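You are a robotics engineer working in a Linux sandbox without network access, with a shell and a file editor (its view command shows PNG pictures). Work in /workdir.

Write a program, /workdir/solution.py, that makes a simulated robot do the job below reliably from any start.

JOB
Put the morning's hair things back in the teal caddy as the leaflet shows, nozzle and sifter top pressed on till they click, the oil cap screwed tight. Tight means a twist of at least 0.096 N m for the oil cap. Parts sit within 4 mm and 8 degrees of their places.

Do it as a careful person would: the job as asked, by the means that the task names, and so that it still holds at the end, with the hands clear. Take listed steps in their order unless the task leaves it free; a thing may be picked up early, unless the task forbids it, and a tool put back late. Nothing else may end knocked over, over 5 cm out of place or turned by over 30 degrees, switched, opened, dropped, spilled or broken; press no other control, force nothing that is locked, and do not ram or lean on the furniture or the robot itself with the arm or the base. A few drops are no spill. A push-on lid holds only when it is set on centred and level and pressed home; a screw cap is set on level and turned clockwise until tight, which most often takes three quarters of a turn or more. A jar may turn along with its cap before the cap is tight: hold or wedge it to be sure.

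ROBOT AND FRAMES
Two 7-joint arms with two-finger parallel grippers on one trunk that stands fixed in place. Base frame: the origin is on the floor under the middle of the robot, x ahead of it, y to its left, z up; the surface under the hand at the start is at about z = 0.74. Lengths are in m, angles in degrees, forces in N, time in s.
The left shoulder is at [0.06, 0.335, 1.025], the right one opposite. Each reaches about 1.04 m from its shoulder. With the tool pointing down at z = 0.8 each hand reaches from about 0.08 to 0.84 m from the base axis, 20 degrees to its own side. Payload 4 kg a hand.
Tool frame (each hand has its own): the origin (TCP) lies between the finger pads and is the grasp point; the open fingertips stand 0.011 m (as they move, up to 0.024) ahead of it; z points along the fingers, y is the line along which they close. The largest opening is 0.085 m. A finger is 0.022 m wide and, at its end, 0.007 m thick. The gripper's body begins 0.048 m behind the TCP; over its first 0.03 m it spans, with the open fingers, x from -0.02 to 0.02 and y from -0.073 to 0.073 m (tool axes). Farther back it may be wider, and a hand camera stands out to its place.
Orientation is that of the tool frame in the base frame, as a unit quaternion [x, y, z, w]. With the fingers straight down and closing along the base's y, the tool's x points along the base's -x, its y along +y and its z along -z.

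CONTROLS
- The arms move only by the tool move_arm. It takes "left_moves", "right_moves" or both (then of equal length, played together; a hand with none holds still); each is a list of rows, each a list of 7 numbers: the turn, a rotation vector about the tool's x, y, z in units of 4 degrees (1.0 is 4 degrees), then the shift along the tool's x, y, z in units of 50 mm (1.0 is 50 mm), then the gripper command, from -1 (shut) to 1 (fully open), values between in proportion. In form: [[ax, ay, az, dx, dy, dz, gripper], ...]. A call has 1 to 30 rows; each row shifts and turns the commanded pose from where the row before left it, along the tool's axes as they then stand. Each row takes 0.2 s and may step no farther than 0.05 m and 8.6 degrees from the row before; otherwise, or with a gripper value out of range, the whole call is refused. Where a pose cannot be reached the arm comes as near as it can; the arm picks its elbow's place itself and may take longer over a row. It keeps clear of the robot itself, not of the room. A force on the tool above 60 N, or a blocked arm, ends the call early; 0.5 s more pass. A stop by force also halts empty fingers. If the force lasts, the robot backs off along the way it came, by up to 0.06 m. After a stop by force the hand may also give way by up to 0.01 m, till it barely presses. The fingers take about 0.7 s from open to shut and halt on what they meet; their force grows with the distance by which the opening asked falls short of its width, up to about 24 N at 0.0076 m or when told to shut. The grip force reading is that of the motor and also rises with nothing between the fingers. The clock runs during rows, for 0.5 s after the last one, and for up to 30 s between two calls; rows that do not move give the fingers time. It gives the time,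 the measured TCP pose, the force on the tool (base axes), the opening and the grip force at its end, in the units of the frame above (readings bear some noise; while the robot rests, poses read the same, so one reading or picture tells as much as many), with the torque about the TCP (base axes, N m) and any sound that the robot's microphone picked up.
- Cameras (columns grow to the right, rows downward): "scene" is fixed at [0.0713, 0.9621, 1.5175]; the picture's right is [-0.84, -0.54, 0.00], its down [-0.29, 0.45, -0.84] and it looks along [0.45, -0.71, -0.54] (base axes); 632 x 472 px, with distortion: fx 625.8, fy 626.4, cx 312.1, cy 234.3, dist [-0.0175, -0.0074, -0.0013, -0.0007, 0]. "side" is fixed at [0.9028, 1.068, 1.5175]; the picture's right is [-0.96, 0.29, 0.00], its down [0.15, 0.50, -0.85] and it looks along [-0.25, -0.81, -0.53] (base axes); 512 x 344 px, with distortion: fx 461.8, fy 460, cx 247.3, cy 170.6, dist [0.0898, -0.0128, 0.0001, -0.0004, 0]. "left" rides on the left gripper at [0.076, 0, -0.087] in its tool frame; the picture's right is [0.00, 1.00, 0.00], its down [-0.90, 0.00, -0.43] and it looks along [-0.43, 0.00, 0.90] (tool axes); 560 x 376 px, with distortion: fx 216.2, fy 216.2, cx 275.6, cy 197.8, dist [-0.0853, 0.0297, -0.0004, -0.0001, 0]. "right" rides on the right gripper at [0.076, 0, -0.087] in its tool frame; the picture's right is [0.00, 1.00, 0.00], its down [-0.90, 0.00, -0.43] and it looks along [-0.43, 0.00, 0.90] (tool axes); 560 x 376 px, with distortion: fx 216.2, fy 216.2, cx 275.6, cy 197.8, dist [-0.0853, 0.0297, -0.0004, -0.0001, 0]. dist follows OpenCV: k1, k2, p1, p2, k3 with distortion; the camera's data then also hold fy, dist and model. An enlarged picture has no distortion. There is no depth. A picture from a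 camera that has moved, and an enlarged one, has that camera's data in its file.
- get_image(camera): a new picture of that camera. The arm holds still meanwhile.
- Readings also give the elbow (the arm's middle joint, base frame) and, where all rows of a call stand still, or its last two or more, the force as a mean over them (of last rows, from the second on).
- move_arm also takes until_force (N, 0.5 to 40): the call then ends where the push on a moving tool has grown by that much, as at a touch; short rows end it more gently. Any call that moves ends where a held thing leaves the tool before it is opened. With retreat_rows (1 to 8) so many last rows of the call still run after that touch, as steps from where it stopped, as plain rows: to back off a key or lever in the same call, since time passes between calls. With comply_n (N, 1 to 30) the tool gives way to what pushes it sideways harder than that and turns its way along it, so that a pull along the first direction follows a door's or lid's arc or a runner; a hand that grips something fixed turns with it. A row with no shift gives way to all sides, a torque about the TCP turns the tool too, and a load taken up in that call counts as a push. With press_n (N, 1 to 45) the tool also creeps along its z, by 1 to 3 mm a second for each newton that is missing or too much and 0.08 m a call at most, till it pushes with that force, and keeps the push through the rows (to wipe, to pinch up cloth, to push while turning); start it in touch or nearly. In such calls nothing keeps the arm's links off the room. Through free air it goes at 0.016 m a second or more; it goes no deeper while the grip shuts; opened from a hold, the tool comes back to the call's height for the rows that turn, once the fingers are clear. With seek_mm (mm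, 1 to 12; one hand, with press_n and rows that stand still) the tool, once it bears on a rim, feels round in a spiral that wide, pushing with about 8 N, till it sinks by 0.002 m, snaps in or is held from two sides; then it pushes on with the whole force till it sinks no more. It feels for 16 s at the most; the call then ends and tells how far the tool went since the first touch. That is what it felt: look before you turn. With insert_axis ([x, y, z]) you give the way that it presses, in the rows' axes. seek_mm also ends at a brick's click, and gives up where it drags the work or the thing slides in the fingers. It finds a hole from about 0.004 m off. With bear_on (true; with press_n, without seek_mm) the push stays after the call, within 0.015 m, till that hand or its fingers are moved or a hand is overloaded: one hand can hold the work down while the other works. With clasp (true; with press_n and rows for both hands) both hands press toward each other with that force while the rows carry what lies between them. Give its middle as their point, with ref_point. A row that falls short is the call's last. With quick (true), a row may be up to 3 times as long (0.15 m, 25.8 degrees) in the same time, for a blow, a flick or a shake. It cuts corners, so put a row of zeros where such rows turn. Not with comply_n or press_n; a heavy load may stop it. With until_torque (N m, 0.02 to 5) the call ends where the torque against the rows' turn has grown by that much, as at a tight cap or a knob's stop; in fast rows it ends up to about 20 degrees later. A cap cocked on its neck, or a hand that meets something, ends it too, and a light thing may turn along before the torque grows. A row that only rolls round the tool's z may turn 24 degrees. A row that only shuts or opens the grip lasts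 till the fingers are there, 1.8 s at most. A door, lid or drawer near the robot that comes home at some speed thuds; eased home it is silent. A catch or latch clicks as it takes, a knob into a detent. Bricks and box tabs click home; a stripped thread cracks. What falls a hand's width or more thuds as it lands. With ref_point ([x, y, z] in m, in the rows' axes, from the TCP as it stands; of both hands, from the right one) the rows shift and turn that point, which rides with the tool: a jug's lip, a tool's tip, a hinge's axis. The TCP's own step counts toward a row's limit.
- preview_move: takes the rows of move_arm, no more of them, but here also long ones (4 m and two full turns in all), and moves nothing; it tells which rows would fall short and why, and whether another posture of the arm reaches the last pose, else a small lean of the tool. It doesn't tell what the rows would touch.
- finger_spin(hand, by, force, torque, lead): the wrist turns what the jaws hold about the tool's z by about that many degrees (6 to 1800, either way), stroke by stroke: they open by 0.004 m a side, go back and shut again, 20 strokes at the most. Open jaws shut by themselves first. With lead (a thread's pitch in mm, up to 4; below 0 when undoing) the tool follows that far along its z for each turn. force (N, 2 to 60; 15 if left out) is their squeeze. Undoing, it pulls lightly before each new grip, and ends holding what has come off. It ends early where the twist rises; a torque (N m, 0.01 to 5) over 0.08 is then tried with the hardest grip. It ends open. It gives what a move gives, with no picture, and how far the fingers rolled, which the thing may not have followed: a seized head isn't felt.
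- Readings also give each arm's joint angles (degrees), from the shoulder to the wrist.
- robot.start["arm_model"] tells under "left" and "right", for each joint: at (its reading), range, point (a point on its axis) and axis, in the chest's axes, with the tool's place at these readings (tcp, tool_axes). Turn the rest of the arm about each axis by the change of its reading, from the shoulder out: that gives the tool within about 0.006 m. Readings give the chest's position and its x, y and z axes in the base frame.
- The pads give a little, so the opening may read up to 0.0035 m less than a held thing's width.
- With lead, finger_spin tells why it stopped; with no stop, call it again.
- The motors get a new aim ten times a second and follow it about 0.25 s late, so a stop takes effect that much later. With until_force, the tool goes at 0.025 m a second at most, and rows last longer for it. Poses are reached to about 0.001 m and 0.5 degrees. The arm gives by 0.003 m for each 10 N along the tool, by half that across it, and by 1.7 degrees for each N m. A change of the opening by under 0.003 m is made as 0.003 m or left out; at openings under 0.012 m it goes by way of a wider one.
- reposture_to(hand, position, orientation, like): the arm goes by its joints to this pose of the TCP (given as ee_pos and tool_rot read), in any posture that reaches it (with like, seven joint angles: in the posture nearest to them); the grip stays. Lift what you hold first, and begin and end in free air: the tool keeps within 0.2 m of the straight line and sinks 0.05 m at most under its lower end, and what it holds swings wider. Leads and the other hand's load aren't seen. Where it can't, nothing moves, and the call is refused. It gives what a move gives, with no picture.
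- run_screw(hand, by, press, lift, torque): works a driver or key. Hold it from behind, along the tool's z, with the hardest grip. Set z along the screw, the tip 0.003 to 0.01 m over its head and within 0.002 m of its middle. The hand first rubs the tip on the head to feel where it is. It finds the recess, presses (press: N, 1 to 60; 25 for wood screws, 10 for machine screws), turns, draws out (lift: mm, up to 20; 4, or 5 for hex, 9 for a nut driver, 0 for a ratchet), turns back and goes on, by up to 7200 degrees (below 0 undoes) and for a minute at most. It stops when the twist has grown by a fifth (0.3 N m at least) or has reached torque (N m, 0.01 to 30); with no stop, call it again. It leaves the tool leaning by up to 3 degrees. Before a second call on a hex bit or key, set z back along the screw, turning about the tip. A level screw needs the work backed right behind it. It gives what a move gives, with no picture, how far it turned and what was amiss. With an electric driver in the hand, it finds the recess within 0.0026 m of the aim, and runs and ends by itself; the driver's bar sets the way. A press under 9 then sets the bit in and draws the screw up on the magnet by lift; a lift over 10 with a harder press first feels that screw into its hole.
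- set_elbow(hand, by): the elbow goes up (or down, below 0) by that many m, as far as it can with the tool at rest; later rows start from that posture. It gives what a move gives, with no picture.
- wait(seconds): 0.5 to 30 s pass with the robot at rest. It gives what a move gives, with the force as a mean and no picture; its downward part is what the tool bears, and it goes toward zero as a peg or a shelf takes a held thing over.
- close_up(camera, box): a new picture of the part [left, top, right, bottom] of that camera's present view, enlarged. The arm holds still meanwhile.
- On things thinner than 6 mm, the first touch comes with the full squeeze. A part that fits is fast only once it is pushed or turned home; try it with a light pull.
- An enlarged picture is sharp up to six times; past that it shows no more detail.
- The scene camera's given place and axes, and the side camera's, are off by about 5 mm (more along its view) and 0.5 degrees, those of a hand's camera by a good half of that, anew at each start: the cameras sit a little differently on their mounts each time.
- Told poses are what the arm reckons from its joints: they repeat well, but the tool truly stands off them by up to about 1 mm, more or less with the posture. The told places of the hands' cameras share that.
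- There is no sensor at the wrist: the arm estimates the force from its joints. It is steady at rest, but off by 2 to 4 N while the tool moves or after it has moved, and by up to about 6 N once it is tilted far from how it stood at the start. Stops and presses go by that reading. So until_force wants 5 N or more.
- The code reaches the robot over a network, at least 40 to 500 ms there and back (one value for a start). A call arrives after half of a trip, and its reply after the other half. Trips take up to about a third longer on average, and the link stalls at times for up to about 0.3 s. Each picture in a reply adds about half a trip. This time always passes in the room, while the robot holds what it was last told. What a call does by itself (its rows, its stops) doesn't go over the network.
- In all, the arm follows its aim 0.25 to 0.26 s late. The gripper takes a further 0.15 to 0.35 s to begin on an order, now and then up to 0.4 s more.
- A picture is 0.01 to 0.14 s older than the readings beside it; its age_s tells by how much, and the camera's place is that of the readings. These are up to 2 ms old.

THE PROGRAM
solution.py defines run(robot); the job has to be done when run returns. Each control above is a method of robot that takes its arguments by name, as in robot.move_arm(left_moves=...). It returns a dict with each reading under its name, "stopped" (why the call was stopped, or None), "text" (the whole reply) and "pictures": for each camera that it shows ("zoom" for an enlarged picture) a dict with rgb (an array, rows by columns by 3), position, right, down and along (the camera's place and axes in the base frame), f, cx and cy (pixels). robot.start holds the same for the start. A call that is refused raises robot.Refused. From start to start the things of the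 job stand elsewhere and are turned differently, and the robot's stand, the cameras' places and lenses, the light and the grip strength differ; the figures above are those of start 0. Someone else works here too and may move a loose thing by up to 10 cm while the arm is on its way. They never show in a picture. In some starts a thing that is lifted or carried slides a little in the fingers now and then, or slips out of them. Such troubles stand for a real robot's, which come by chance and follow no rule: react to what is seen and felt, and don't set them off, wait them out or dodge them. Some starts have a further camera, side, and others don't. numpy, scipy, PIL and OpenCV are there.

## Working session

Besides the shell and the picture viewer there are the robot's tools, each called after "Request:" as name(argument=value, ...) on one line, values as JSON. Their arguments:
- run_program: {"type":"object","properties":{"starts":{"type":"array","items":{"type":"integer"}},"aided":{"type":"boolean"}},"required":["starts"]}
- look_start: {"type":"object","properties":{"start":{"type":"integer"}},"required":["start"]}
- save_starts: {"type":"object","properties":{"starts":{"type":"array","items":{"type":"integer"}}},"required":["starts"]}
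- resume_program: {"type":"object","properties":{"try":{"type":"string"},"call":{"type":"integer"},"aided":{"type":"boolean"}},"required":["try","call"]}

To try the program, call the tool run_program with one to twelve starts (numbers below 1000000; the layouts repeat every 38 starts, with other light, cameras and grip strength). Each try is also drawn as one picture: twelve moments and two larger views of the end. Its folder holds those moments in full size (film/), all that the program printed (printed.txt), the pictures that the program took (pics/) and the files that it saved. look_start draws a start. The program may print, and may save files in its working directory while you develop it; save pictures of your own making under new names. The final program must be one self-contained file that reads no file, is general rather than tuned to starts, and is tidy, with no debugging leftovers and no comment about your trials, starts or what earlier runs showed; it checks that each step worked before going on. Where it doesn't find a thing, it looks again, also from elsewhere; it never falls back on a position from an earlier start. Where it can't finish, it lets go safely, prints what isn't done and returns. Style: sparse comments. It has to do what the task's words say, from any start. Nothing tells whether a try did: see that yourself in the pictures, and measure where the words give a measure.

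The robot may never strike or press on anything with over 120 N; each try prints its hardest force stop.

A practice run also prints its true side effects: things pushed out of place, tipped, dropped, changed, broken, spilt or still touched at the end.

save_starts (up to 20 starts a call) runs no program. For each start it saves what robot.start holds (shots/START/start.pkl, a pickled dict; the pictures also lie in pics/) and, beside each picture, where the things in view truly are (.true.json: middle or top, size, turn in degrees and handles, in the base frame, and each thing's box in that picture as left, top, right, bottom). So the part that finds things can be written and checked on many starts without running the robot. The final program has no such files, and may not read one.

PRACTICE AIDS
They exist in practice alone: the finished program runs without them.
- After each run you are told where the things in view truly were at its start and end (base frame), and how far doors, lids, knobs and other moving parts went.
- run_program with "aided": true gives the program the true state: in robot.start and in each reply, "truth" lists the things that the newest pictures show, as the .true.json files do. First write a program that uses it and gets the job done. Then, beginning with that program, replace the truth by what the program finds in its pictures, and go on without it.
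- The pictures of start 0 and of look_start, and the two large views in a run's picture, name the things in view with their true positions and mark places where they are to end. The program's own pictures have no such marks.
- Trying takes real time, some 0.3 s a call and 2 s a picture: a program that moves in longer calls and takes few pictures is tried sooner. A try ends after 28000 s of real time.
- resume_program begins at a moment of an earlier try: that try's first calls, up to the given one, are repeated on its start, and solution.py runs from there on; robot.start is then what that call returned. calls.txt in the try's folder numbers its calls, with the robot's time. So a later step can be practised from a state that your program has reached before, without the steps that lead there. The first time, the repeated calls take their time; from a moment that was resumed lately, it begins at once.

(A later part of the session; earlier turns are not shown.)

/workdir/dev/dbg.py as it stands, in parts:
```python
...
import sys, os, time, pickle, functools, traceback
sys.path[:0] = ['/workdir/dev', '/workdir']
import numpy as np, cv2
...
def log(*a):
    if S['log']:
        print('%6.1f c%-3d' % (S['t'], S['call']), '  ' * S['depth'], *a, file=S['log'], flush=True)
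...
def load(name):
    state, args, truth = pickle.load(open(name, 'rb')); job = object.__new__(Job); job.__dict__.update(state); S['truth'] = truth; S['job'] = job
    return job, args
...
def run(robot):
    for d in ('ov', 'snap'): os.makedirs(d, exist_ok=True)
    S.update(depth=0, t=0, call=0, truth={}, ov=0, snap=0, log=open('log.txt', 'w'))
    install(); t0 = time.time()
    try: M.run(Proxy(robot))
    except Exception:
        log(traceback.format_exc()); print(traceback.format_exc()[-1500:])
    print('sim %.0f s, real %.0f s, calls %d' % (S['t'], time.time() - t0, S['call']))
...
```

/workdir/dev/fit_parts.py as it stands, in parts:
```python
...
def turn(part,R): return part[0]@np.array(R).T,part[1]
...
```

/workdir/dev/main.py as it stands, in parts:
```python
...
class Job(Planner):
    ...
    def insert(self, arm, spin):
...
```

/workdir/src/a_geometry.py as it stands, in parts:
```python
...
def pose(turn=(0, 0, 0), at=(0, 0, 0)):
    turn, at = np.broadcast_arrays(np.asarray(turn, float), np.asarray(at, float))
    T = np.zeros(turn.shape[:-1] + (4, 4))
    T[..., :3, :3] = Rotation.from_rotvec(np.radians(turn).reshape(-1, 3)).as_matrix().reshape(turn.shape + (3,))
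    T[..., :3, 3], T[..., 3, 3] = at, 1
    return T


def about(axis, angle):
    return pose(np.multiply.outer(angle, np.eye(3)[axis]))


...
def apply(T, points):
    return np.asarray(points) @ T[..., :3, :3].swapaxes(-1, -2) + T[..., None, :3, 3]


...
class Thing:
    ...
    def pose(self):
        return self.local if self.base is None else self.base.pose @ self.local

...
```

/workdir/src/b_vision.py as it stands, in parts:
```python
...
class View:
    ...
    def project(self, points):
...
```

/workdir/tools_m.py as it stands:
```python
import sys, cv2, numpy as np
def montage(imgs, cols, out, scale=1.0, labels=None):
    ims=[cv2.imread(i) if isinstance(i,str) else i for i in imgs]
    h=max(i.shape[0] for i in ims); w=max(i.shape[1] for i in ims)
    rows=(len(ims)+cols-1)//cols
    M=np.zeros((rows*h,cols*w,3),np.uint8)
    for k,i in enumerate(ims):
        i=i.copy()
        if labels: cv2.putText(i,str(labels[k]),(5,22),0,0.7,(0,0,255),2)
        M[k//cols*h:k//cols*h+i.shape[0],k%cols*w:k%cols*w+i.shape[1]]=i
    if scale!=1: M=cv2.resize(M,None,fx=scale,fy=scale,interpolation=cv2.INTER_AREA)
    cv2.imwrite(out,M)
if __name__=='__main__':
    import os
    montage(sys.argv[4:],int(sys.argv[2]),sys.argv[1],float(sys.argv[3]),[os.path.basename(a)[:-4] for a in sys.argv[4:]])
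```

```bash
cd /workdir && sed -i "s/print(traceback.format_exc()\[-1500:\])/print(traceback.format_exc().strip().split('\\\\n')[-1] if 'Trouble' in traceback.format_exc()[-200:] else traceback.format_exc()[-500:])/" dev/dbg.py && cat > dev/lg.sh <<'EOF'
#!/bin/sh
# usage: lg.sh TRY from_call to_call [all]
f=$(ls -d /workdir/runs/$1*|head -1)/log.txt
sed -E 's/ (left|right) joints allow a turn[^]]*\]//; s/; the commanded pose (is now the measured one|now lies on the row.s line, as far along as the tool got)//g; s/\|stopped in row.*//; s/stopped in row ([0-9]+) \((left|right) hand\): /r\1 /; s/the force on the tool changed by as much as was asked/touch/; s/snap\///; s/ cpu [0-9.]+//; s/ age 0//; s/ +/ /g; s/\[ /[/g; s/move_arm //; s/_moves//; s/ov\///; s/\.(jpg|pkl)//' $f | awk -v a=$2 -v b=$3 '{c=substr($2,2)+0; if ($2 ~ /^c[0-9]+$/ && c>=a && c<=b) print}' | uniq | if [ -z "$4" ]; then grep -vE ' (= )?(take|advance|close_on|release|measure_held|measure_seat|look_from|sweep|notice|drive|pick|inspect|recover) |> (close_up|get_image)|fit caddy|c[0-9]+ (measure|check_seated|choose_seat) ' | sed -E 's/ Tz=[-0-9.]+//'; else cat; fi | cut -d' ' -f3- | cut -c1-200
EOF
grep -n 'raised' runs/016_start0/log.txt | uniq -f2 | awk '{print $3}' | uniq | tr '\n' ' '; dev/lg.sh 016_start0 178 240
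```

```text
c199 c203 c230 c240 c178 > right=1 -> [601.4 -154.9 891.1] o=58.0 F=[2.2 -1. 0.2] q=[35 45 33 74 -25 68 -40] 
c179 > right=6 until_force=8 -> [601.2 -155.4 835.5] o=58.0 F=[2.1 -1.3 -0.7] q=[34 49 31 77 -26 61 -39] 
c180 > right=1 -> [600.9 -155.4 835.6] o=41.6 F=[1.8 -1.4 0.6] q=[34 49 31 77 -26 61 -39] 
c181 > right=3 -> [601.1 -154.8 860.7] o=41.6 F=[1.4 -1.4 -0.9] q=[34 47 32 76 -25 64 -40] 
c181 set_down right 
c182 fit powder shaker moved [-0.3 -0.9 0. ] [-0.4 0.2 -0.1] match [0.72] 057_powder_shaker
c182 choose_stand right powder shaker [0. 0. 740.] 056_choose_stand
c182 = choose_stand [460. 90. 740.]
c183 > right=12 -> [460.5 90.5 860.9] o=41.6 F=[1.6 -0.2 0.2] q=[64 50 37 72 -29 68 -81] 
c184 fit powder shaker moved [0.2 -0. -0.1] [-0. -0.1 0. ] match [0.69] 058_powder_shaker
c185 > right=3 until_force=6 -> [460.3 91.3 835.7] o=41.6 F=[0.5 -1.8 4.6] q=[64 52 36 74 -30 65 -81] 
c186 > right=1 -> [460.3 91.3 835.8] o=57.5 F=[1.3 -1. 0.3] q=[64 52 36 74 -30 65 -81] 
c187 > right=4 -> [460.5 90.1 901.4] o=57.5 F=[1.4 -0.9 0.4] q=[64 47 37 69 -28 73 -83] 
c187 find_print powder shaker 
c187 read_print powder shaker (View,View,View,View,View) 058_read_print
c187 = read_print None [powder shaker at [460. 90. 798.5] err [0. -1. 0.5] yaw_err -162.0 tilt 0.0/0]
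c188 > right=22 -> [360.7 49.6 913.9] o=85.3 F=[1.2 1.1 0.8] q=[64 44 6 71 12 84 37] 
c191 fit powder shaker moved [-0.4 0. -0.3] [0. 0.1 0. ] match [0.71] 059_powder_shaker
c191 = measure None [powder shaker at [460.1 90.4 798.2] err [0.1 -0.6 0.2] yaw_err -162.0 tilt 0.1/0]
c191 read_print powder shaker (View) 061_read_print
c191 = read_print None [powder shaker at [460.1 90.4 798.2] err [0.1 -0.6 0.2] yaw_err -0.0 tilt 0.1/0]
c192 > right=15 -> [474.6 -12. 889.8] o=85.3 F=[1.5 0.2 -0.5] q=[38 54 19 58 -25 95 -20] 
c195 fit powder shaker moved [-0. 0.3 0.3] [-0. 0. -0.] match [0.68, 0.69] 060_powder_shaker
c195 = measure None [powder shaker at [459.8 90.5 798.5] err [-0.2 -0.5 0.5] yaw_err -0.0 tilt 0.0/0]
c195 read_print powder shaker (View,View) 064_read_print
c195 = read_print None [powder shaker at [459.8 90.5 798.5] err [-0.2 -0.5 0.5] yaw_err 3.3 tilt 0.0/0]
c195 = find_print None [powder shaker at [459.8 90.5 798.5] err [-0.2 -0.5 0.5] yaw_err 3.3 tilt 0.0/0]
c195 choose_pick powder shaker [459.9 90.5 740. ] 065_choose_pick
c195 = choose_pick (-0.59,left,Grips,[0. -0. 96.])
c196 > right=15 -> [476.8 -10.7 1058. ] o=85.3 F=[1.2 -2.7 0.4] q=[23 52 -27 32 4 118 -43] right hand out of reach, approached as far as the arm can: row 5 (row 5: joint 6 at its end (1 is at the shou
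c197 > right=6 -> [443.7 -154.8 1067.8] o=85.3 F=[1.8 -0.8 0.2] q=[5 28 -26 71 3 96 -38] 
c198 > right=4 -> [401.9 -235.2 1073.5] o=85.3 F=[1.3 -2.1 1.4] q=[-6 14 -23 88 1 88 -32] 
c199 > right=3 -> [368.2 -279.9 1075. ] o=85.3 F=[1.3 -0.8 0.4] q=[-11 5 -20 96 0 84 -28] 
c199 raised Trouble the right hand did not get where it was sent
c199 choose_pick powder shaker [459.9 90.5 740. ] 066_choose_pick
c199 = choose_pick (-0.59,left,Grips,[0. -0. 96.])
c200 > right=2 -> [346.3 -305. 1073.6] o=85.3 F=[1.6 -0.6 0.7] q=[-14 0 -18 102 -1 82 -31] 
c201 > right=1 -> [332.3 -319.1 1072.8] o=85.3 F=[2.2 -1. 0.6] q=[-16 -3 -16 105 -1 80 -28] 
c202 > right=1 -> [323.4 -327.7 1071.8] o=85.3 F=[2.9 -1. 0.3] q=[-17 -5 -15 106 -2 80 -27] 
c203 > right=1 -> [318.7 -333.3 1070.3] o=85.3 F=[2.5 -0.7 0.5] q=[-17 -6 -14 107 -1 79 -26] 
c203 raised Trouble the right hand did not get where it was sent
c203 choose_pick powder shaker [459.9 90.5 740. ] 067_choose_pick
c203 = choose_pick (-0.59,left,Grips,[0. -0. 96.])
c204 > left=12 -> [418.3 40.5 934.4] o=85.3 F=[-0.2 0.3 -0.8] q=[33 27 -8 93 4 60 -92] 
c207 choose_pick powder shaker [461.4 90.5 740. ] 069_choose_pick
c207 = choose_pick (-0.58,left,Grips,[0. -0. 96.])
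c208 > left=2 -> [461.2 90.3 903.6] o=70.3 F=[-1.2 -0.4 0.7] q=[29 30 -3 94 1 56 -97] 
c209 fit powder shaker moved [-0.5 0.2 0.2] [0.2 0. -0. ] match [0.78, 0.58] 061_powder_shaker
c209 = measure None [powder shaker at [460.9 90.1 798.7] err [0.9 -0.9 0.7] yaw_err 3.3 tilt 0.2/0]
c210 > left=1 -> [461.1 89.9 896.3] o=58.4 F=[-0.1 0.7 0.5] q=[29 30 -3 95 2 55 -97] 
c211 > left=1 -> [461.2 90.1 892.1] o=58.4 F=[-0.7 0.8 1.3] q=[29 31 -3 95 2 54 -97] 
c212 > left=6 until_force=8 -> [461.2 90.5 836.4] o=58.4 F=[-0.7 0.5 0.6] q=[29 36 -2 99 2 46 -97] 
c213 > left=1 -> [461.2 90.4 836.4] o=42.0 F=[-0.8 1.3 -0.7] q=[30 36 -2 99 2 46 -98] 
c214 > left=3 -> [461.1 90. 861.3] o=42.0 F=[-1.4 -0.4 0.6] q=[30 33 -2 97 2 50 -97] 
c214 = choose_seat 0
c214 insert left 0 
c215 > left=11 -> [639.6 173.6 899.4] o=42.0 F=[-0.9 0.4 -0.4] q=[19 46 8 63 -6 71 -113] 
c216 fit powder shaker moved [0.8 -0.8 1.4] [-0.2 0.3 -0.1] match [0.8] 063_powder_shaker
c217 > left=1 -> [639.3 172.4 885.5] o=42.0 F=[-0.5 2.3 -0.1] q=[19 47 8 65 -6 69 -114] 
c218 fit powder shaker moved [0. -0. 0.] [0. 0. -0.1] match [0.78] 065_powder_shaker
c219 > left=1 -> [639.6 172.3 880.7] o=42.0 F=[-0.3 0.9 0.1] q=[19 48 8 65 -6 68 -114] 
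c220 > left=1 -> [639.2 172.2 880.4] o=42.0 F=[-1.1 -0.7 -1.2] q=[19 48 8 64 -6 69 -114] 
c221 > left=6 until_force=7 -> [639. 172.2 850.5] o=42.0 F=[-0.4 1.1 1. ] q=[19 50 8 66 -6 65 -114] STOP r6 touch
c222 > left=1 -> [639. 172.2 850.5] o=58.0 F=[-0.4 1. 0.7] q=[19 50 8 66 -6 65 -114] 
c223 > left=4 -> [639.1 172.4 918. ] o=58.0 F=[-0.5 0.8 -0.3] q=[19 46 8 61 -6 74 -114] 
c224 fit powder shaker moved [0.1 0. 1. ] [0.2 -0.1 -0.3] match [0.6] 066_powder_shaker
c224 = check_seated 1.02 [powder shaker at [639.6 173. 812.5] err [0.6 -0. 0.5] yaw_err 3.1 tilt 0.0/0]
c224 = put None [powder shaker at [639.6 173. 812.5] err [0.6 -0. 0.5] yaw_err 3.1 tilt 0.0/0]
c224 put sifter top 
c224 choose_pick sifter top [521.3 -184.9 740. ] 077_choose_pick
c224 = choose_pick (1.27,left,Grips,[0. 0. 24.5])
c225 > left=15 -> [452.3 -197.3 837.6] o=84.8 F=[-1.9 0. 0.1] q=[53 58 0 50 0 72 -113] 
c228 choose_pick sifter top [522.8 -184.9 740. ] 079_choose_pick
c228 = choose_pick (1.27,left,Grips,[0. 0. 24.5])
c229 > left=2 -> [522.8 -184.9 807.1] o=69.9 F=[-1.4 1.9 -0.5] q=[48 67 1 37 -1 76 -108] 
c230 fit sifter top moved [0.2 -0.4 0.9] [0.1 0.1 0. ] match [0.94, 0.02] 067_sifter_top
c230 raised Trouble the sifter top is not where it was thought to be
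c231 > left=1 -> [522.8 -184.9 807.4] o=84.0 F=[-1.4 1.9 -0.3] q=[48 67 1 37 -1 76 -108] 
c232 > left=3 -> [522.9 -185.3 857.8] o=84.0 F=[0. 0.6 -1.7] q=[48 65 1 32 -1 83 -108] 
c233 > left=20 -> [309.9 340.1 1070.6] o=84.0 F=[-1.6 0.4 1. ] q=[15 -9 15 110 2 79 -111] 
c234 > right=3 -> [401.1 -336.3 981.6] o=85.3 F=[0.4 1. 0.4] q=[-14 10 -15 108 3 62 -22] 
c235 > right=1 -> [400. -338.6 981.6] o=85.3 F=[-0.2 0.5 0.3] q=[-15 10 -15 109 3 62 -22] 
c236 > right=1 -> [398. -339.9 981.7] o=85.3 F=[0.2 -0.1 0.5] q=[-15 9 -15 110 3 62 -21] 
c239 search sifter top (View,View,View) [522.8 -184.9 750. ] 
c239 = search (View,View,View) [sifter top at [485.8 -267.3 750. ] err [-0.2 -0.3 0. ] yaw_err 0.0 tilt 0.0/0]
c239 choose_pick sifter top [485.8 -267.3 740. ] 081_choose_pick
c239 = choose_pick (3.86,left,Grips,[-2.2 0.6 25.8])
c240 > right=3 -> [310.5 -338.9 1070.2] o=85.3 F=[1.8 -1.6 -1. ] q=[-18 -8 -13 109 -2 78 -18] 
c240 route failed 082_route
c240 raised Trouble there is no clear way for the left hand
c240 choose_pick sifter top [485.8 -267.3 740. ] 083_choose_pick
c240 = choose_pick (3.86,left,Grips,[-2.2 0.6 25.8])
c240 route failed 084_route
c240 raised Trouble there is no clear way for the left hand
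c240 choose_pick sifter top [485.8 -267.3 740. ] 085_choose_pick
c240 = choose_pick (3.86,left,Grips,[-2.2 0.6 25.8])
c240 route failed 086_route
c240 raised Trouble there is no clear way for the left hand
c240 Traceback (most recent call last):
```

```bash
cd /workdir && for s in 1 2 4; do echo start $s; grep 'raised' runs/016_start$s/log.txt | awk '{print $2}' | uniq | tr '\n' ' '; echo; done; dev/lg.sh 016_start1 56 78 | grep -v '=1 ' | sed -E 's/ q=\[[^]]*\]//'; echo; dev/lg.sh 016_start1 150 300 | grep -B4 raised | sed -E 's/ q=\[[^]]*\]//' | head -40; grep -h 'read_label None' runs/016_start*/log.txt | cut -c20-
```

```text
start 1
c65 c77 c163 c285 c291 
start 2
c73 c89 c105 c124 
start 4
c247 c248 c249 c250 
c56 > left=6 until_force=7 -> [442.3 273.3 832.1] o=40.5 F=[-0.2 -0.8 1. ] STOP r6 touch
c58 > left=4 -> [441.4 272.7 909.8] o=56.5 F=[-1.9 -0.7 0.2] 
c59 fit oil bottle moved [0.7 0.5 1.4] [0.3 0.4 0.2] match [0.65] 030_oil_bottle
c59 = check_seated 1.37 [oil bottle at [442.4 272.9 807.5] err [0.4 -0.1 -0.5] yaw_err -0.1 tilt 0.0/0]
c59 = put None [oil bottle at [442.4 272.9 807.5] err [0.4 -0.1 -0.5] yaw_err -0.1 tilt 0.0/0]
c59 put nozzle 
c59 choose_pick nozzle [521.2 259.5 740. ] 013_choose_pick
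c59 = choose_pick (-1.66,left,Grips,[0. 0. 36.])
c60 > left=5 -> [492.4 194.7 847.5] o=85.3 F=[-1.5 0.1 0.4] 
c63 choose_pick nozzle [515.2 259.5 740. ] 015_choose_pick
c63 = choose_pick (-0.67,left,Grips,[0. 0. 36.])
c64 > left=5 -> [515.4 259.5 817.5] o=70.5 F=[-0.7 -1.6 0.8] 
c65 fit nozzle moved [-0.2 -1.4 0.2] [-0. 0. 0.] match [0.0, 0.04] 031_nozzle
c65 raised Trouble the nozzle is not where it was thought to be
c67 > left=3 -> [515.3 259.9 868.5] o=84.5 F=[-0.2 -0.1 -0.4] 
c68 > left=8 -> [466.5 81.1 972.1] o=84.5 F=[-1.4 -0.4 -0.3] 
c71 search nozzle (View,View,View) [515.2 259.5 754.5] 
c71 = search (View,View,View) [nozzle at [536.7 262.7 754.5] err [-0.3 -0.3 0.5] yaw_err 0.0 tilt 0.0/0]
c71 choose_pick nozzle [536.7 262.7 740. ] 017_choose_pick
c71 = choose_pick (-1.73,left,Grips,[0. -0. 36.])
c72 > left=7 -> [492.1 207.8 847.8] o=84.5 F=[0. 0.5 -0.3] 
c75 choose_pick nozzle [536.7 262.7 740. ] 019_choose_pick
c75 = choose_pick (-1.73,left,Grips,[0. -0. 36.])
c76 > left=2 -> [536.1 262.6 817.4] o=70.5 F=[-0.8 -1.6 0.6] 
c77 fit nozzle moved [0.8 0. 2. ] [-0. 0. -0.] match [0.96, 0.0] 032_nozzle
c77 raised Trouble the nozzle is not where it was thought to be

c158 = read_print None [powder shaker at [652. -36. 798.5] err [-18. -11. 0.5] yaw_err -6.9 tilt 0.0/0]
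c159 > left=8 -> [309.9 340.3 1069.8] o=45.5 F=[0. -0.6 1.9] 
c160 > right=21 -> [549.1 69.5 855.9] o=85.3 F=[1.7 -0.8 -1.8] 
c163 fit powder shaker moved [4.4 2. 1.4] [-0.1 -0. -0. ] match [0.28] 053_powder_shaker
c163 raised Trouble the powder shaker is not where it was thought to be
--
c282 > left=11 until_force=7 -> [425.2 195.3 892.8] o=46.0 F=[-0.3 -1.4 1.6] 
c283 > left=1 -> [425.2 195.3 893.1] o=62.5 F=[-0.4 -1.5 2.1] 
c284 > left=4 -> [424.9 195.1 970.8] o=62.5 F=[-1.7 -0.5 1.2] 
c285 fit hairbrush moved [-0.3 -0.3 -5.6] [0.5 -0.1 -0.8] match [0.72] 084_hairbrush
c285 raised Trouble the hairbrush does not sit in its place
--
c291 search hairbrush (View,View,View) [424.9 194.9 838.6] 
c291 = search (View,View,View) [hairbrush at [396.6 212.6 752.5] err [-27.4 14.6 -86.5] yaw_err -52.1 tilt 90.0/0]
c291 choose_pick hairbrush [344.3 146. 757. ] 094_choose_pick
c291 = choose_pick (inf,left,Grips,[-9.4 0. 64.6])
c291 raised Trouble neither hand can get at the hairbrush
c291 choose_pick hairbrush [344.3 146. 757. ] 095_choose_pick
c291 = choose_pick (inf,left,Grips,[-9.4 0. 64.6])
c291 raised Trouble neither hand can get at the hairbrush
c291 choose_pick hairbrush [344.3 146. 757. ] 096_choose_pick
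c291 = choose_pick (inf,left,Grips,[-9.4 0. 64.6])
c291 raised Trouble neither hand can get at the hairbrush
      = read_label None cpu 0.0 [oil bottle at [768.6 114.2 793.7] err [-0.4 -0.8 -0.3] yaw_err 0.3 tilt 0.4/0 age 0]
      = read_label None cpu 0.0 [oil bottle at [614.7  59.5 793.6] err [ 0.7  1.5 -0.4] yaw_err 0.9 tilt 0.1/0 age 0]
      = read_label None cpu 0.0 [oil bottle at [647.5 316.5 793.2] err [ 1.5  0.5 -0.8] yaw_err 0.1 tilt 0.5/0 age 0]
      = read_label None cpu 0.0 [oil bottle at [530.9  22.3 793.4] err [-0.1 -1.7 -0.6] yaw_err -90.0 tilt 0.2/0 age 0]
```

```bash
cd /workdir && cat > dev/sv.sh <<'EOF'
#!/bin/sh
# survey errors per run
for d in /workdir/runs/$1*; do echo -n "$(basename $d): "; grep -E '^ *[0-9.]+ c[0-9]+ +\[' $d/log.txt | sed -E 's/.* \[([a-z ]+) at .* err (\[[^]]*\]) yaw_err ([-0-9.]+) tilt ([0-9.]+)\/([0-9]+).*/\1\2\3 /; s/(oil|powder|hair band|wooden) //; s/ +/ /g; s/\[ /[/; s/\.[0-9]?//g; s/-0/0/g' | tr -d '\n'; echo; done
EOF
chmod +x dev/sv.sh; dev/sv.sh 016; grep -h 'mount' runs/016_start1/log.txt | cut -c20-; cd runs/016_start1/ov; ls | sed -n 21,32p | tr '\n' ' '; python ../../../tools_m.py /workdir/tmp/m.png 1 0.8 *survey* 031*
```

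```text
016_start0: caddy[0 0 1]0 rest[0 0 -5 ]0 bottle[0 0 0 ]88 nozzle[0 0 0]0 cap[0 0 0 ]0 shaker[0 -1 0]-78 sifter top[0 0 0 ]0 jar[0 -1 0 ]0 hairbrush[0 0 0]0 comb[3 -1 0 ]-1 
016_start1: caddy[0 0 1]0 rest[0 1 -5 ]0 bottle[1 1 0 ]8 nozzle[0 0 0]0 cap[1 -1 0 ]0 shaker[1 1 0]132 sifter top[0 0 0 ]0 jar[1 1 0 ]0 hairbrush[-1 -1 0]0 comb[1 1 0 ]0 
016_start2: caddy[0 0 1]0 rest[1 0 -5 ]0 bottle[0 1 0 ]-83 nozzle[3 -2 6]0 cap[0 -1 0 ]0 shaker[0 0 0]133 sifter top[0 0 0 ]0 jar[0 0 0 ]0 hairbrush[-1 0 0]0 comb[3 0 0 ]0 
016_start4: caddy[0 0 1]0 rest[0 0 -5 ]0 bottle[0 -1 0 ]-4 nozzle[0 0 0]0 cap[1 -1 0 ]0 shaker[0 0 0]93 sifter top[0 0 0 ]0 jar[-1 0 0 ]0 hairbrush[0 -1 0]0 comb[1 -1 0 ]-1 
unt scene [0.0, 0.0, 0.0] [-0. -0.  0.]
unt right [0.2, -0.08, 0.07] [-0.3  2.1  3.9]
unt left [0.12, 0.17, -0.12] [1.8 0.6 0.6]
unt side [-0.03, -0.03, -0.31] [0.6 0.3 0.7]
  > move_arm left_moves=23 until_torque=0.2 -> [443.1 273.1 887.2] o=29.5 F=[-0.4 -1.1  1.2] Tz=0.03 q=[ 19  22  15 112  -8  47 -65] STOP stopped in row 7 (left hand): the torque grew by the amount asked; the commanded pose is now the measured one left joints allow a turn about the tool's z of: [320.0, -170.0]|stopped in row 7 (left hand): the torque grew by the amount asked; the commanded pose is now the measured one
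  > move_arm left_moves=23 until_torque=0.2 -> [442.8 272.4 887.9] o=29.3 F=[-2.1  0.4  0.9] Tz=-0.10 q=[  2  23  -8 111   5  46  16] STOP stopped in row 19 (left hand): the torque grew by the amount asked; the commanded pose is now the measured one left joints allow a turn about the tool's z of: [220.0, -260.0]|stopped in row 19 (left hand): the torque grew by the amount asked; the commanded pose is now the measured one
021_survey.jpg 022_survey.jpg 023_survey.jpg 024_survey.jpg 025_oil_bottle.jpg 026_caddy.jpg 027_oil_bottle.jpg 028_caddy.jpg 029_oil_bottle.jpg 030_oil_bottle.jpg 031_nozzle.jpg 032_nozzle.jpg 
```

View /workdir/tmp/m.png

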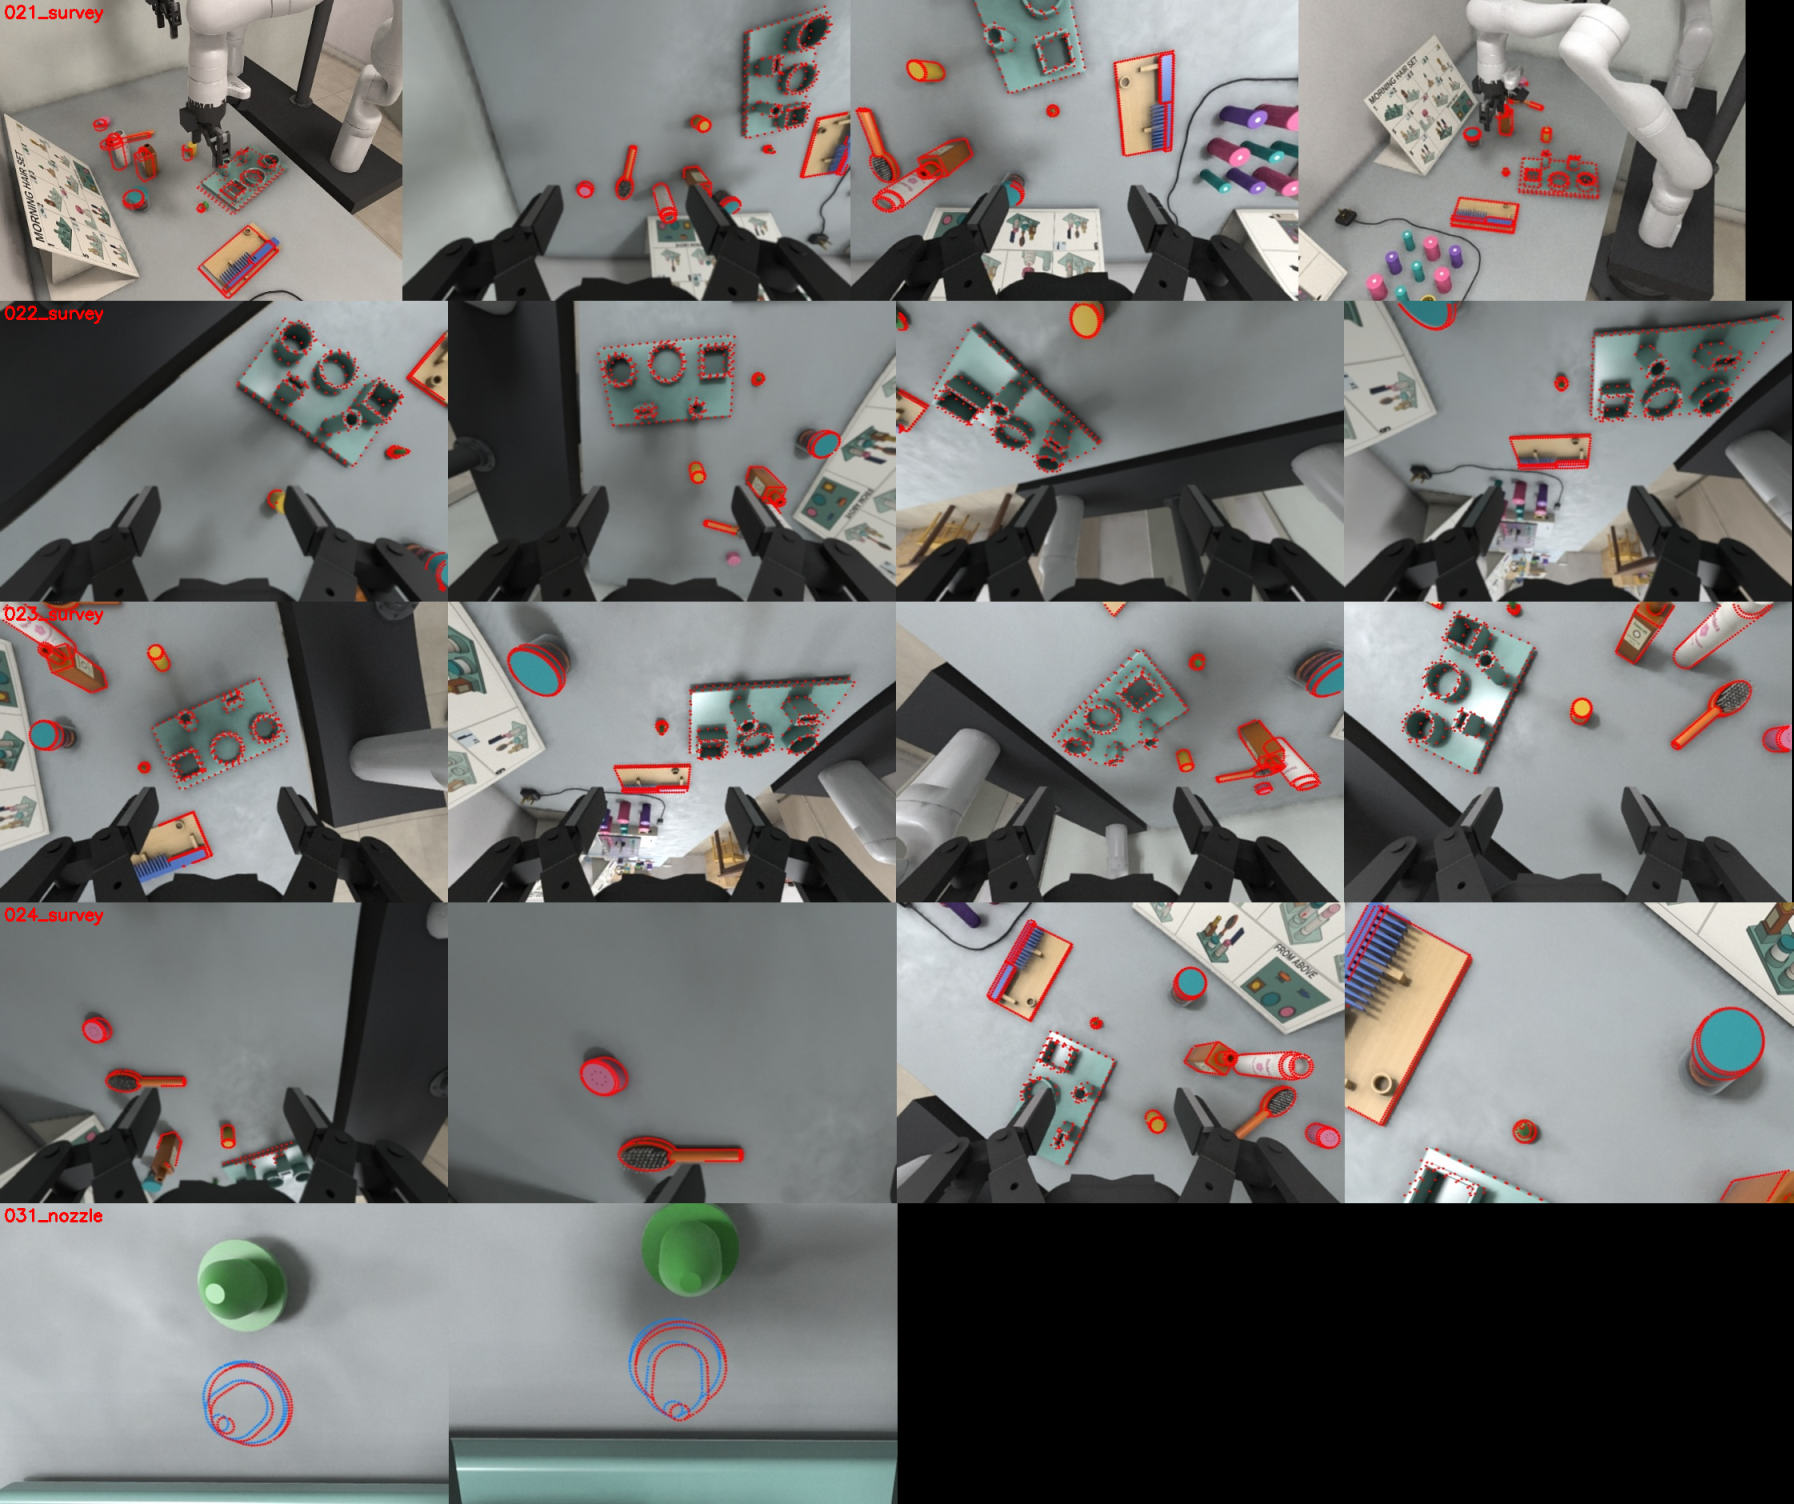

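```bash
cd /workdir && dev/lg.sh 016_start2 58 124 | grep -v 'left=1 .*o=[2-8][0-9]\.\|choose_pick n' | sed -E 's/ q=\[[^]]*\]//; s/ F=\[[^]]*\]//' | head -70; cd runs; ls 016_start2/ov | grep nozzle | tr '\n' ' '; python ../tools_m.py /workdir/tmp/m.png 2 0.8 $(ls 016_start2/ov/*nozzle* | sed -n '1p;2p;3p;4p') $(ls 016_start2/ov/*nozzle* | tail -1) 016_start1/ov/084* 016_start4/ov/025* $(ls 016_start1/ov/*hairbrush* | head -1)
```

```text
c59 > left=6 until_force=7 -> [538.1 149.6 858.8] o=40.0 STOP r4 touch
c60 > left=10 press_n=10 insert_axis=[-0.04, -0.0, 1.0] seek_mm=3 -> [538.6 152.2 833. ] o=40.0 STOP r10 it sank and bears again, or is held from two sides|t
c62 > left=4 -> [539.8 156.1 909.8] o=55.9 
c63 fit oil bottle moved [-0.5 -0.1 0.2] [0.2 0.3 -0. ] match [0.62] 030_oil_bottle
c63 = check_seated 0.17 [oil bottle at [537.8 148.8 807.8] err [-0.2 -0.2 -0.2] yaw_err -0.2 tilt 0.0/0]
c63 = put None [oil bottle at [537.8 148.8 807.8] err [-0.2 -0.2 -0.2] yaw_err -0.2 tilt 0.0/0]
c63 put nozzle 
c63 = choose_pick (-2.75,left,Grips,[0. -0. 36.])
c64 > left=10 -> [457.5 473.7 847.1] o=85.3 
c67 = choose_pick (-2.78,left,Grips,[0. -0. 36.])
c68 > left=2 -> [492.1 418.7 817.4] o=69.9 
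c69 fit nozzle moved [0.9 -0.4 0.6] [0. 0. 0.] match [0.57, 0.47] 031_nozzle
c69 = measure None [nozzle at [492.4 418.1 755.1] err [5.4 -0.9 7.1] yaw_err 0.0 tilt 0.0/110]
c72 > left=3 until_force=8 -> [492.8 418.1 776.3] o=28.9 
c73 > left=1 -> [493.9 418.4 781.6] o=2.7 
c73 raised Trouble the fingers did not close on the nozzle
c75 > left=3 -> [492.6 417.9 826.9] o=40.0 
c76 > left=12 -> [427. 607.5 981.2] o=84.8 
c79 search nozzle (View,View,View) [492.4 418.1 755.1] 
c79 = search (View,View,View) [nozzle at [488.2 414.2 754.5] err [3.2 1.2 6.5] yaw_err 0.0 tilt 0.0/110]
c79 = choose_pick (-2.72,left,Grips,[0. -0. 36.])
c80 > left=8 -> [432.2 446.7 847.9] o=84.8 
c83 = choose_pick (-2.73,left,Grips,[0. -0. 36.])
c84 > left=2 -> [488.3 415.4 817.8] o=69.9 
c85 fit nozzle moved [1.1 0.1 0.8] [-0. -0. -0.] match [0.52, 0.5] 032_nozzle
c85 = measure None [nozzle at [489.3 415.9 755.3] err [4.3 2.9 7.3] yaw_err 0.0 tilt 0.0/110]
c88 > left=4 until_force=8 -> [489.2 415.6 776.5] o=28.4 
c89 > left=1 -> [490.7 416.2 781. ] o=3.2 
c89 raised Trouble the fingers did not close on the nozzle
c91 > left=3 -> [489. 416.2 827.1] o=40.0 
c92 > left=11 -> [362.9 571.9 982.7] o=84.8 
c95 search nozzle (View,View,View) [489.3 415.9 755.3] 
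c95 = search (View,View,View) [nozzle at [496.8 404.8 754.5] err [2.8 1.8 6.5] yaw_err 0.0 tilt 0.0/110]
c95 = choose_pick (-2.67,left,Grips,[0. -0. 36.])
c96 > left=9 -> [433.8 421.9 847.4] o=84.8 
c99 = choose_pick (-2.69,left,Grips,[0. -0. 36.])
c100 > left=2 -> [496.9 406.1 818.1] o=69.9 
c101 fit nozzle moved [0.7 0.2 1.3] [0. 0. 0.] match [0.48, 0.5] 033_nozzle
c101 = measure None [nozzle at [497.5 406.5 755.8] err [3.5 3.5 7.8] yaw_err 0.0 tilt 0.0/110]
c104 > left=4 until_force=8 -> [497.6 406.6 776.8] o=28.4 
c105 > left=1 -> [499.1 407.2 781.6] o=3.2 
c105 raised Trouble the fingers did not close on the nozzle
c107 > left=3 -> [497.3 406.8 828.2] o=40.0 
c108 > left=9 -> [390.4 255.9 972.7] o=85.3 
c111 search nozzle (View,View,View) [497.5 406.5 755.8] 
c111 = search (View,View,View) [nozzle at [496.8 399.6 754.5] err [0.8 0.6 6.5] yaw_err 0.0 tilt 0.0/110]
c111 = choose_pick (-2.66,left,Grips,[0. -0. 36.])
c112 > left=7 -> [434.2 417.2 847.6] o=85.3 
c115 = choose_pick (-2.67,left,Grips,[0. -0. 36.])
c116 > left=2 -> [496.8 403.5 817.1] o=70.5 
c117 fit nozzle moved [0.3 -0.2 -2.1] [0. 0. 0.] match [0.47, 0.58] 034_nozzle
c117 = measure None [nozzle at [497.1 403.9 752.4] err [1.1 4.9 4.4] yaw_err 0.0 tilt 0.0/110]
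c120 > left=3 until_force=8 -> [497. 403.7 773.4] o=28.4 
c121 > left=1 -> [498.4 403.8 778.7] o=10.8 
c122 > left=3 -> [496.7 403.8 798.9] o=10.8 
c122 = choose_seat 165
c122 insert left 165 
c123 > left=16 -> [539.1 147.4 923.2] o=10.8 
c124 fit oil bottle moved [-0.7 -0.2 -0.1] [0.2 -0.6 0.1] match [0.77] 036_oil_bottle
c124 fit nozzle moved [-1.5 1.1 -2.2] [0.5 1.5 -0. ] match [0.38] 037_nozzle
c124 raised Trouble the nozzle does not sit in the fingers as it did
c124 Traceback (most recent call last):
031_nozzle.jpg 032_nozzle.jpg 033_nozzle.jpg 034_nozzle.jpg 037_nozzle.jpg 
```

View /workdir/tmp/m.png

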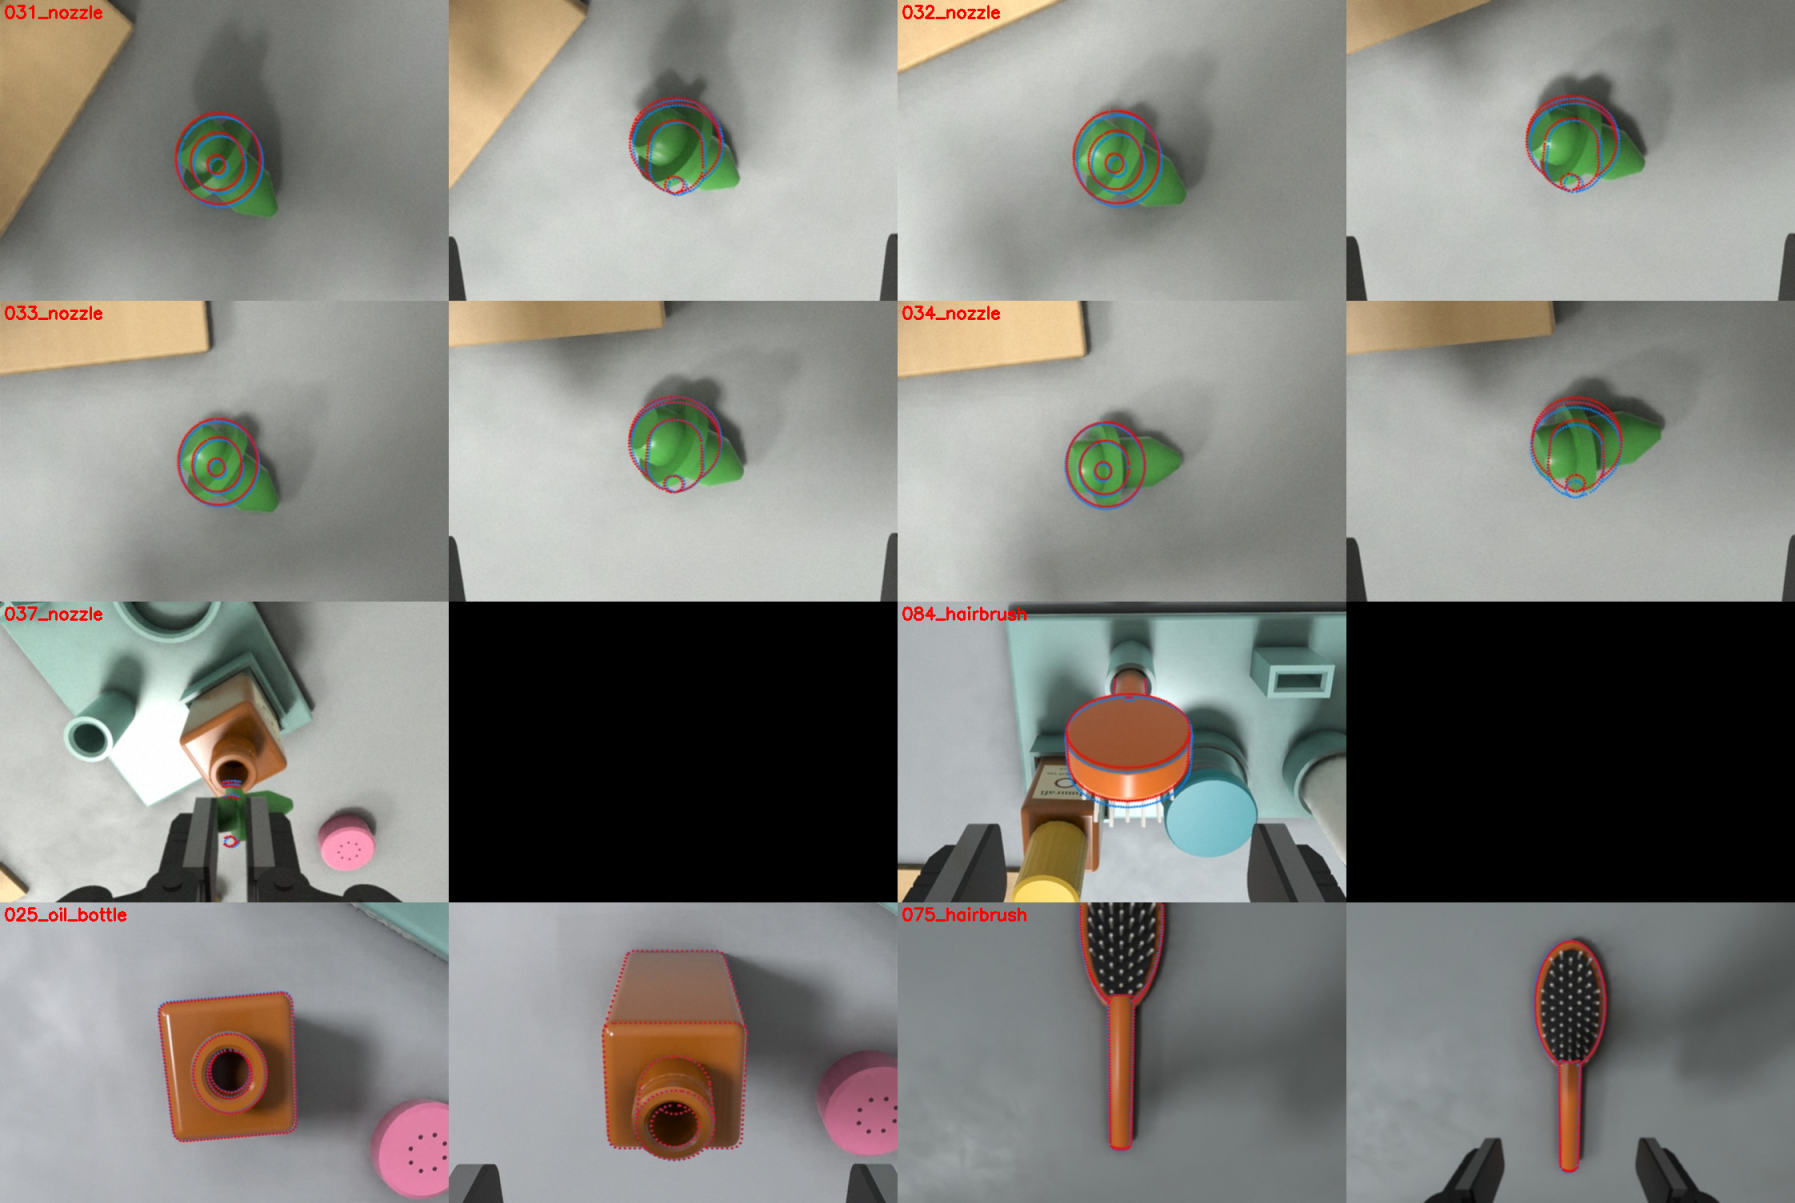

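```bash
cd /workdir && dev/lg.sh 016_start2 42 59 all | grep 'fit \|left=\|= measure' | sed -E 's/ q=\[[^]]*\]//; s/ F=\[[^]]*\]//; s/Tz.*//' ; cat > tmp/lab.py <<'EOF'
import sys; sys.path.insert(0,'/workdir/dev')
from dbg import *
import glob
ims=[]
for f in sorted(glob.glob('/workdir/runs/01[56]*/snap/*_measure_seat.pkl')):
    job,(th,view)=load(f)
    if th.name!='oil cap' or len(ims)>=14: continue
    b=job.items[0]
    for q in range(4):
        T=b.pose@about(Z,90*q)
        if -T[:3,Y]@(view.eye-b.centre)/norm(view.eye-b.centre)<0.25: continue
        x,z=np.meshgrid(np.arange(-24,24,.25),np.arange(92,0,-.25))
        px=view.project(apply(T,np.dstack([x,np.full_like(x,-19.8),z]).reshape(-1,3))).reshape(*x.shape,2)
        im=cv2.remap(view.rgb[...,::-1].copy(),np.float32(px),None,1)
        for k in range(10,90,10): cv2.line(im,(0,(92-k)*4),(10,(92-k)*4),(255,0,0))
        cv2.putText(im,'%s q%d'%(f.split('/')[3][9:],q),(5,20),0,.6,(0,0,255),2); ims.append(im)
cv2.imwrite('/workdir/tmp/m.png',np.hstack(ims[::2][:9]))
EOF
python tmp/lab.py
```

```text
c43 > left=8 -> [679.4 373.5 924.5] o=85.3 
c47 > left=2 -> [646.9 317.4 895. ] o=70.5 
c48 fit oil bottle moved [-0. -0.8 -0.8] [-0.1 -0.5 0.6] match [0.63, 0.73] 025_oil_bottle
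c48 = measure None [oil bottle at [647.5 316.5 793.2] err [1.5 0.5 -0.8] yaw_err 0.1 tilt 0.5/0]
c49 > left=1 -> [647.1 316.1 886.8] o=56.4 
c50 > left=1 -> [646.4 315.6 882.5] o=56.4 
c51 > left=7 until_force=8 -> [646.8 316.6 817.3] o=56.4 
c52 > left=1 -> [646.9 316.2 818. ] o=40.0 
c53 > left=3 -> [647.2 316.4 842.6] o=40.0 
c54 > left=11 -> [537. 147.5 879.9] o=40.0 
c55 fit caddy moved [0.6 1.2 -0.2] [0. 0. -0.1] match [0.88] 026_caddy
c55 = measure_seat None [caddy at [623.7 164.3 775.3] err [0.7 0.3 1.3] yaw_err -0.1 tilt 0.0/0]
c55 fit oil bottle moved [0.1 0.1 -3.4] [-2.6 -0.1 -0. ] match [0.69] 027_oil_bottle
c55 = measure_held True [oil bottle at [537.1 147.8 851.8] err [0.1 0.8 -4.2] yaw_err -0.4 tilt 2.8/0]
c56 > left=1 -> [537.4 150.3 871.9] o=40.0 
c57 fit caddy moved [0.2 -0.4 -0. ] [-0. -0. -0.] match [0.89] 028_caddy
c57 = measure_seat None [caddy at [623.8 163.9 775.3] err [0.8 -0.1 1.3] yaw_err -0.2 tilt 0.0/0]
c57 fit oil bottle moved [-0. 0. -0.5] [0.4 -0.1 0. ] match [0.71] 029_oil_bottle
c57 = measure_held True [oil bottle at [537.8 148.5 843.5] err [0.8 -0.5 -4.5] yaw_err -0.0 tilt 0.5/3]
c58 > left=1 -> [537.7 149.8 868.3] o=40.0 
c59 > left=6 until_force=7 -> [538.1 149.6 858.8] o=40.0 
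```

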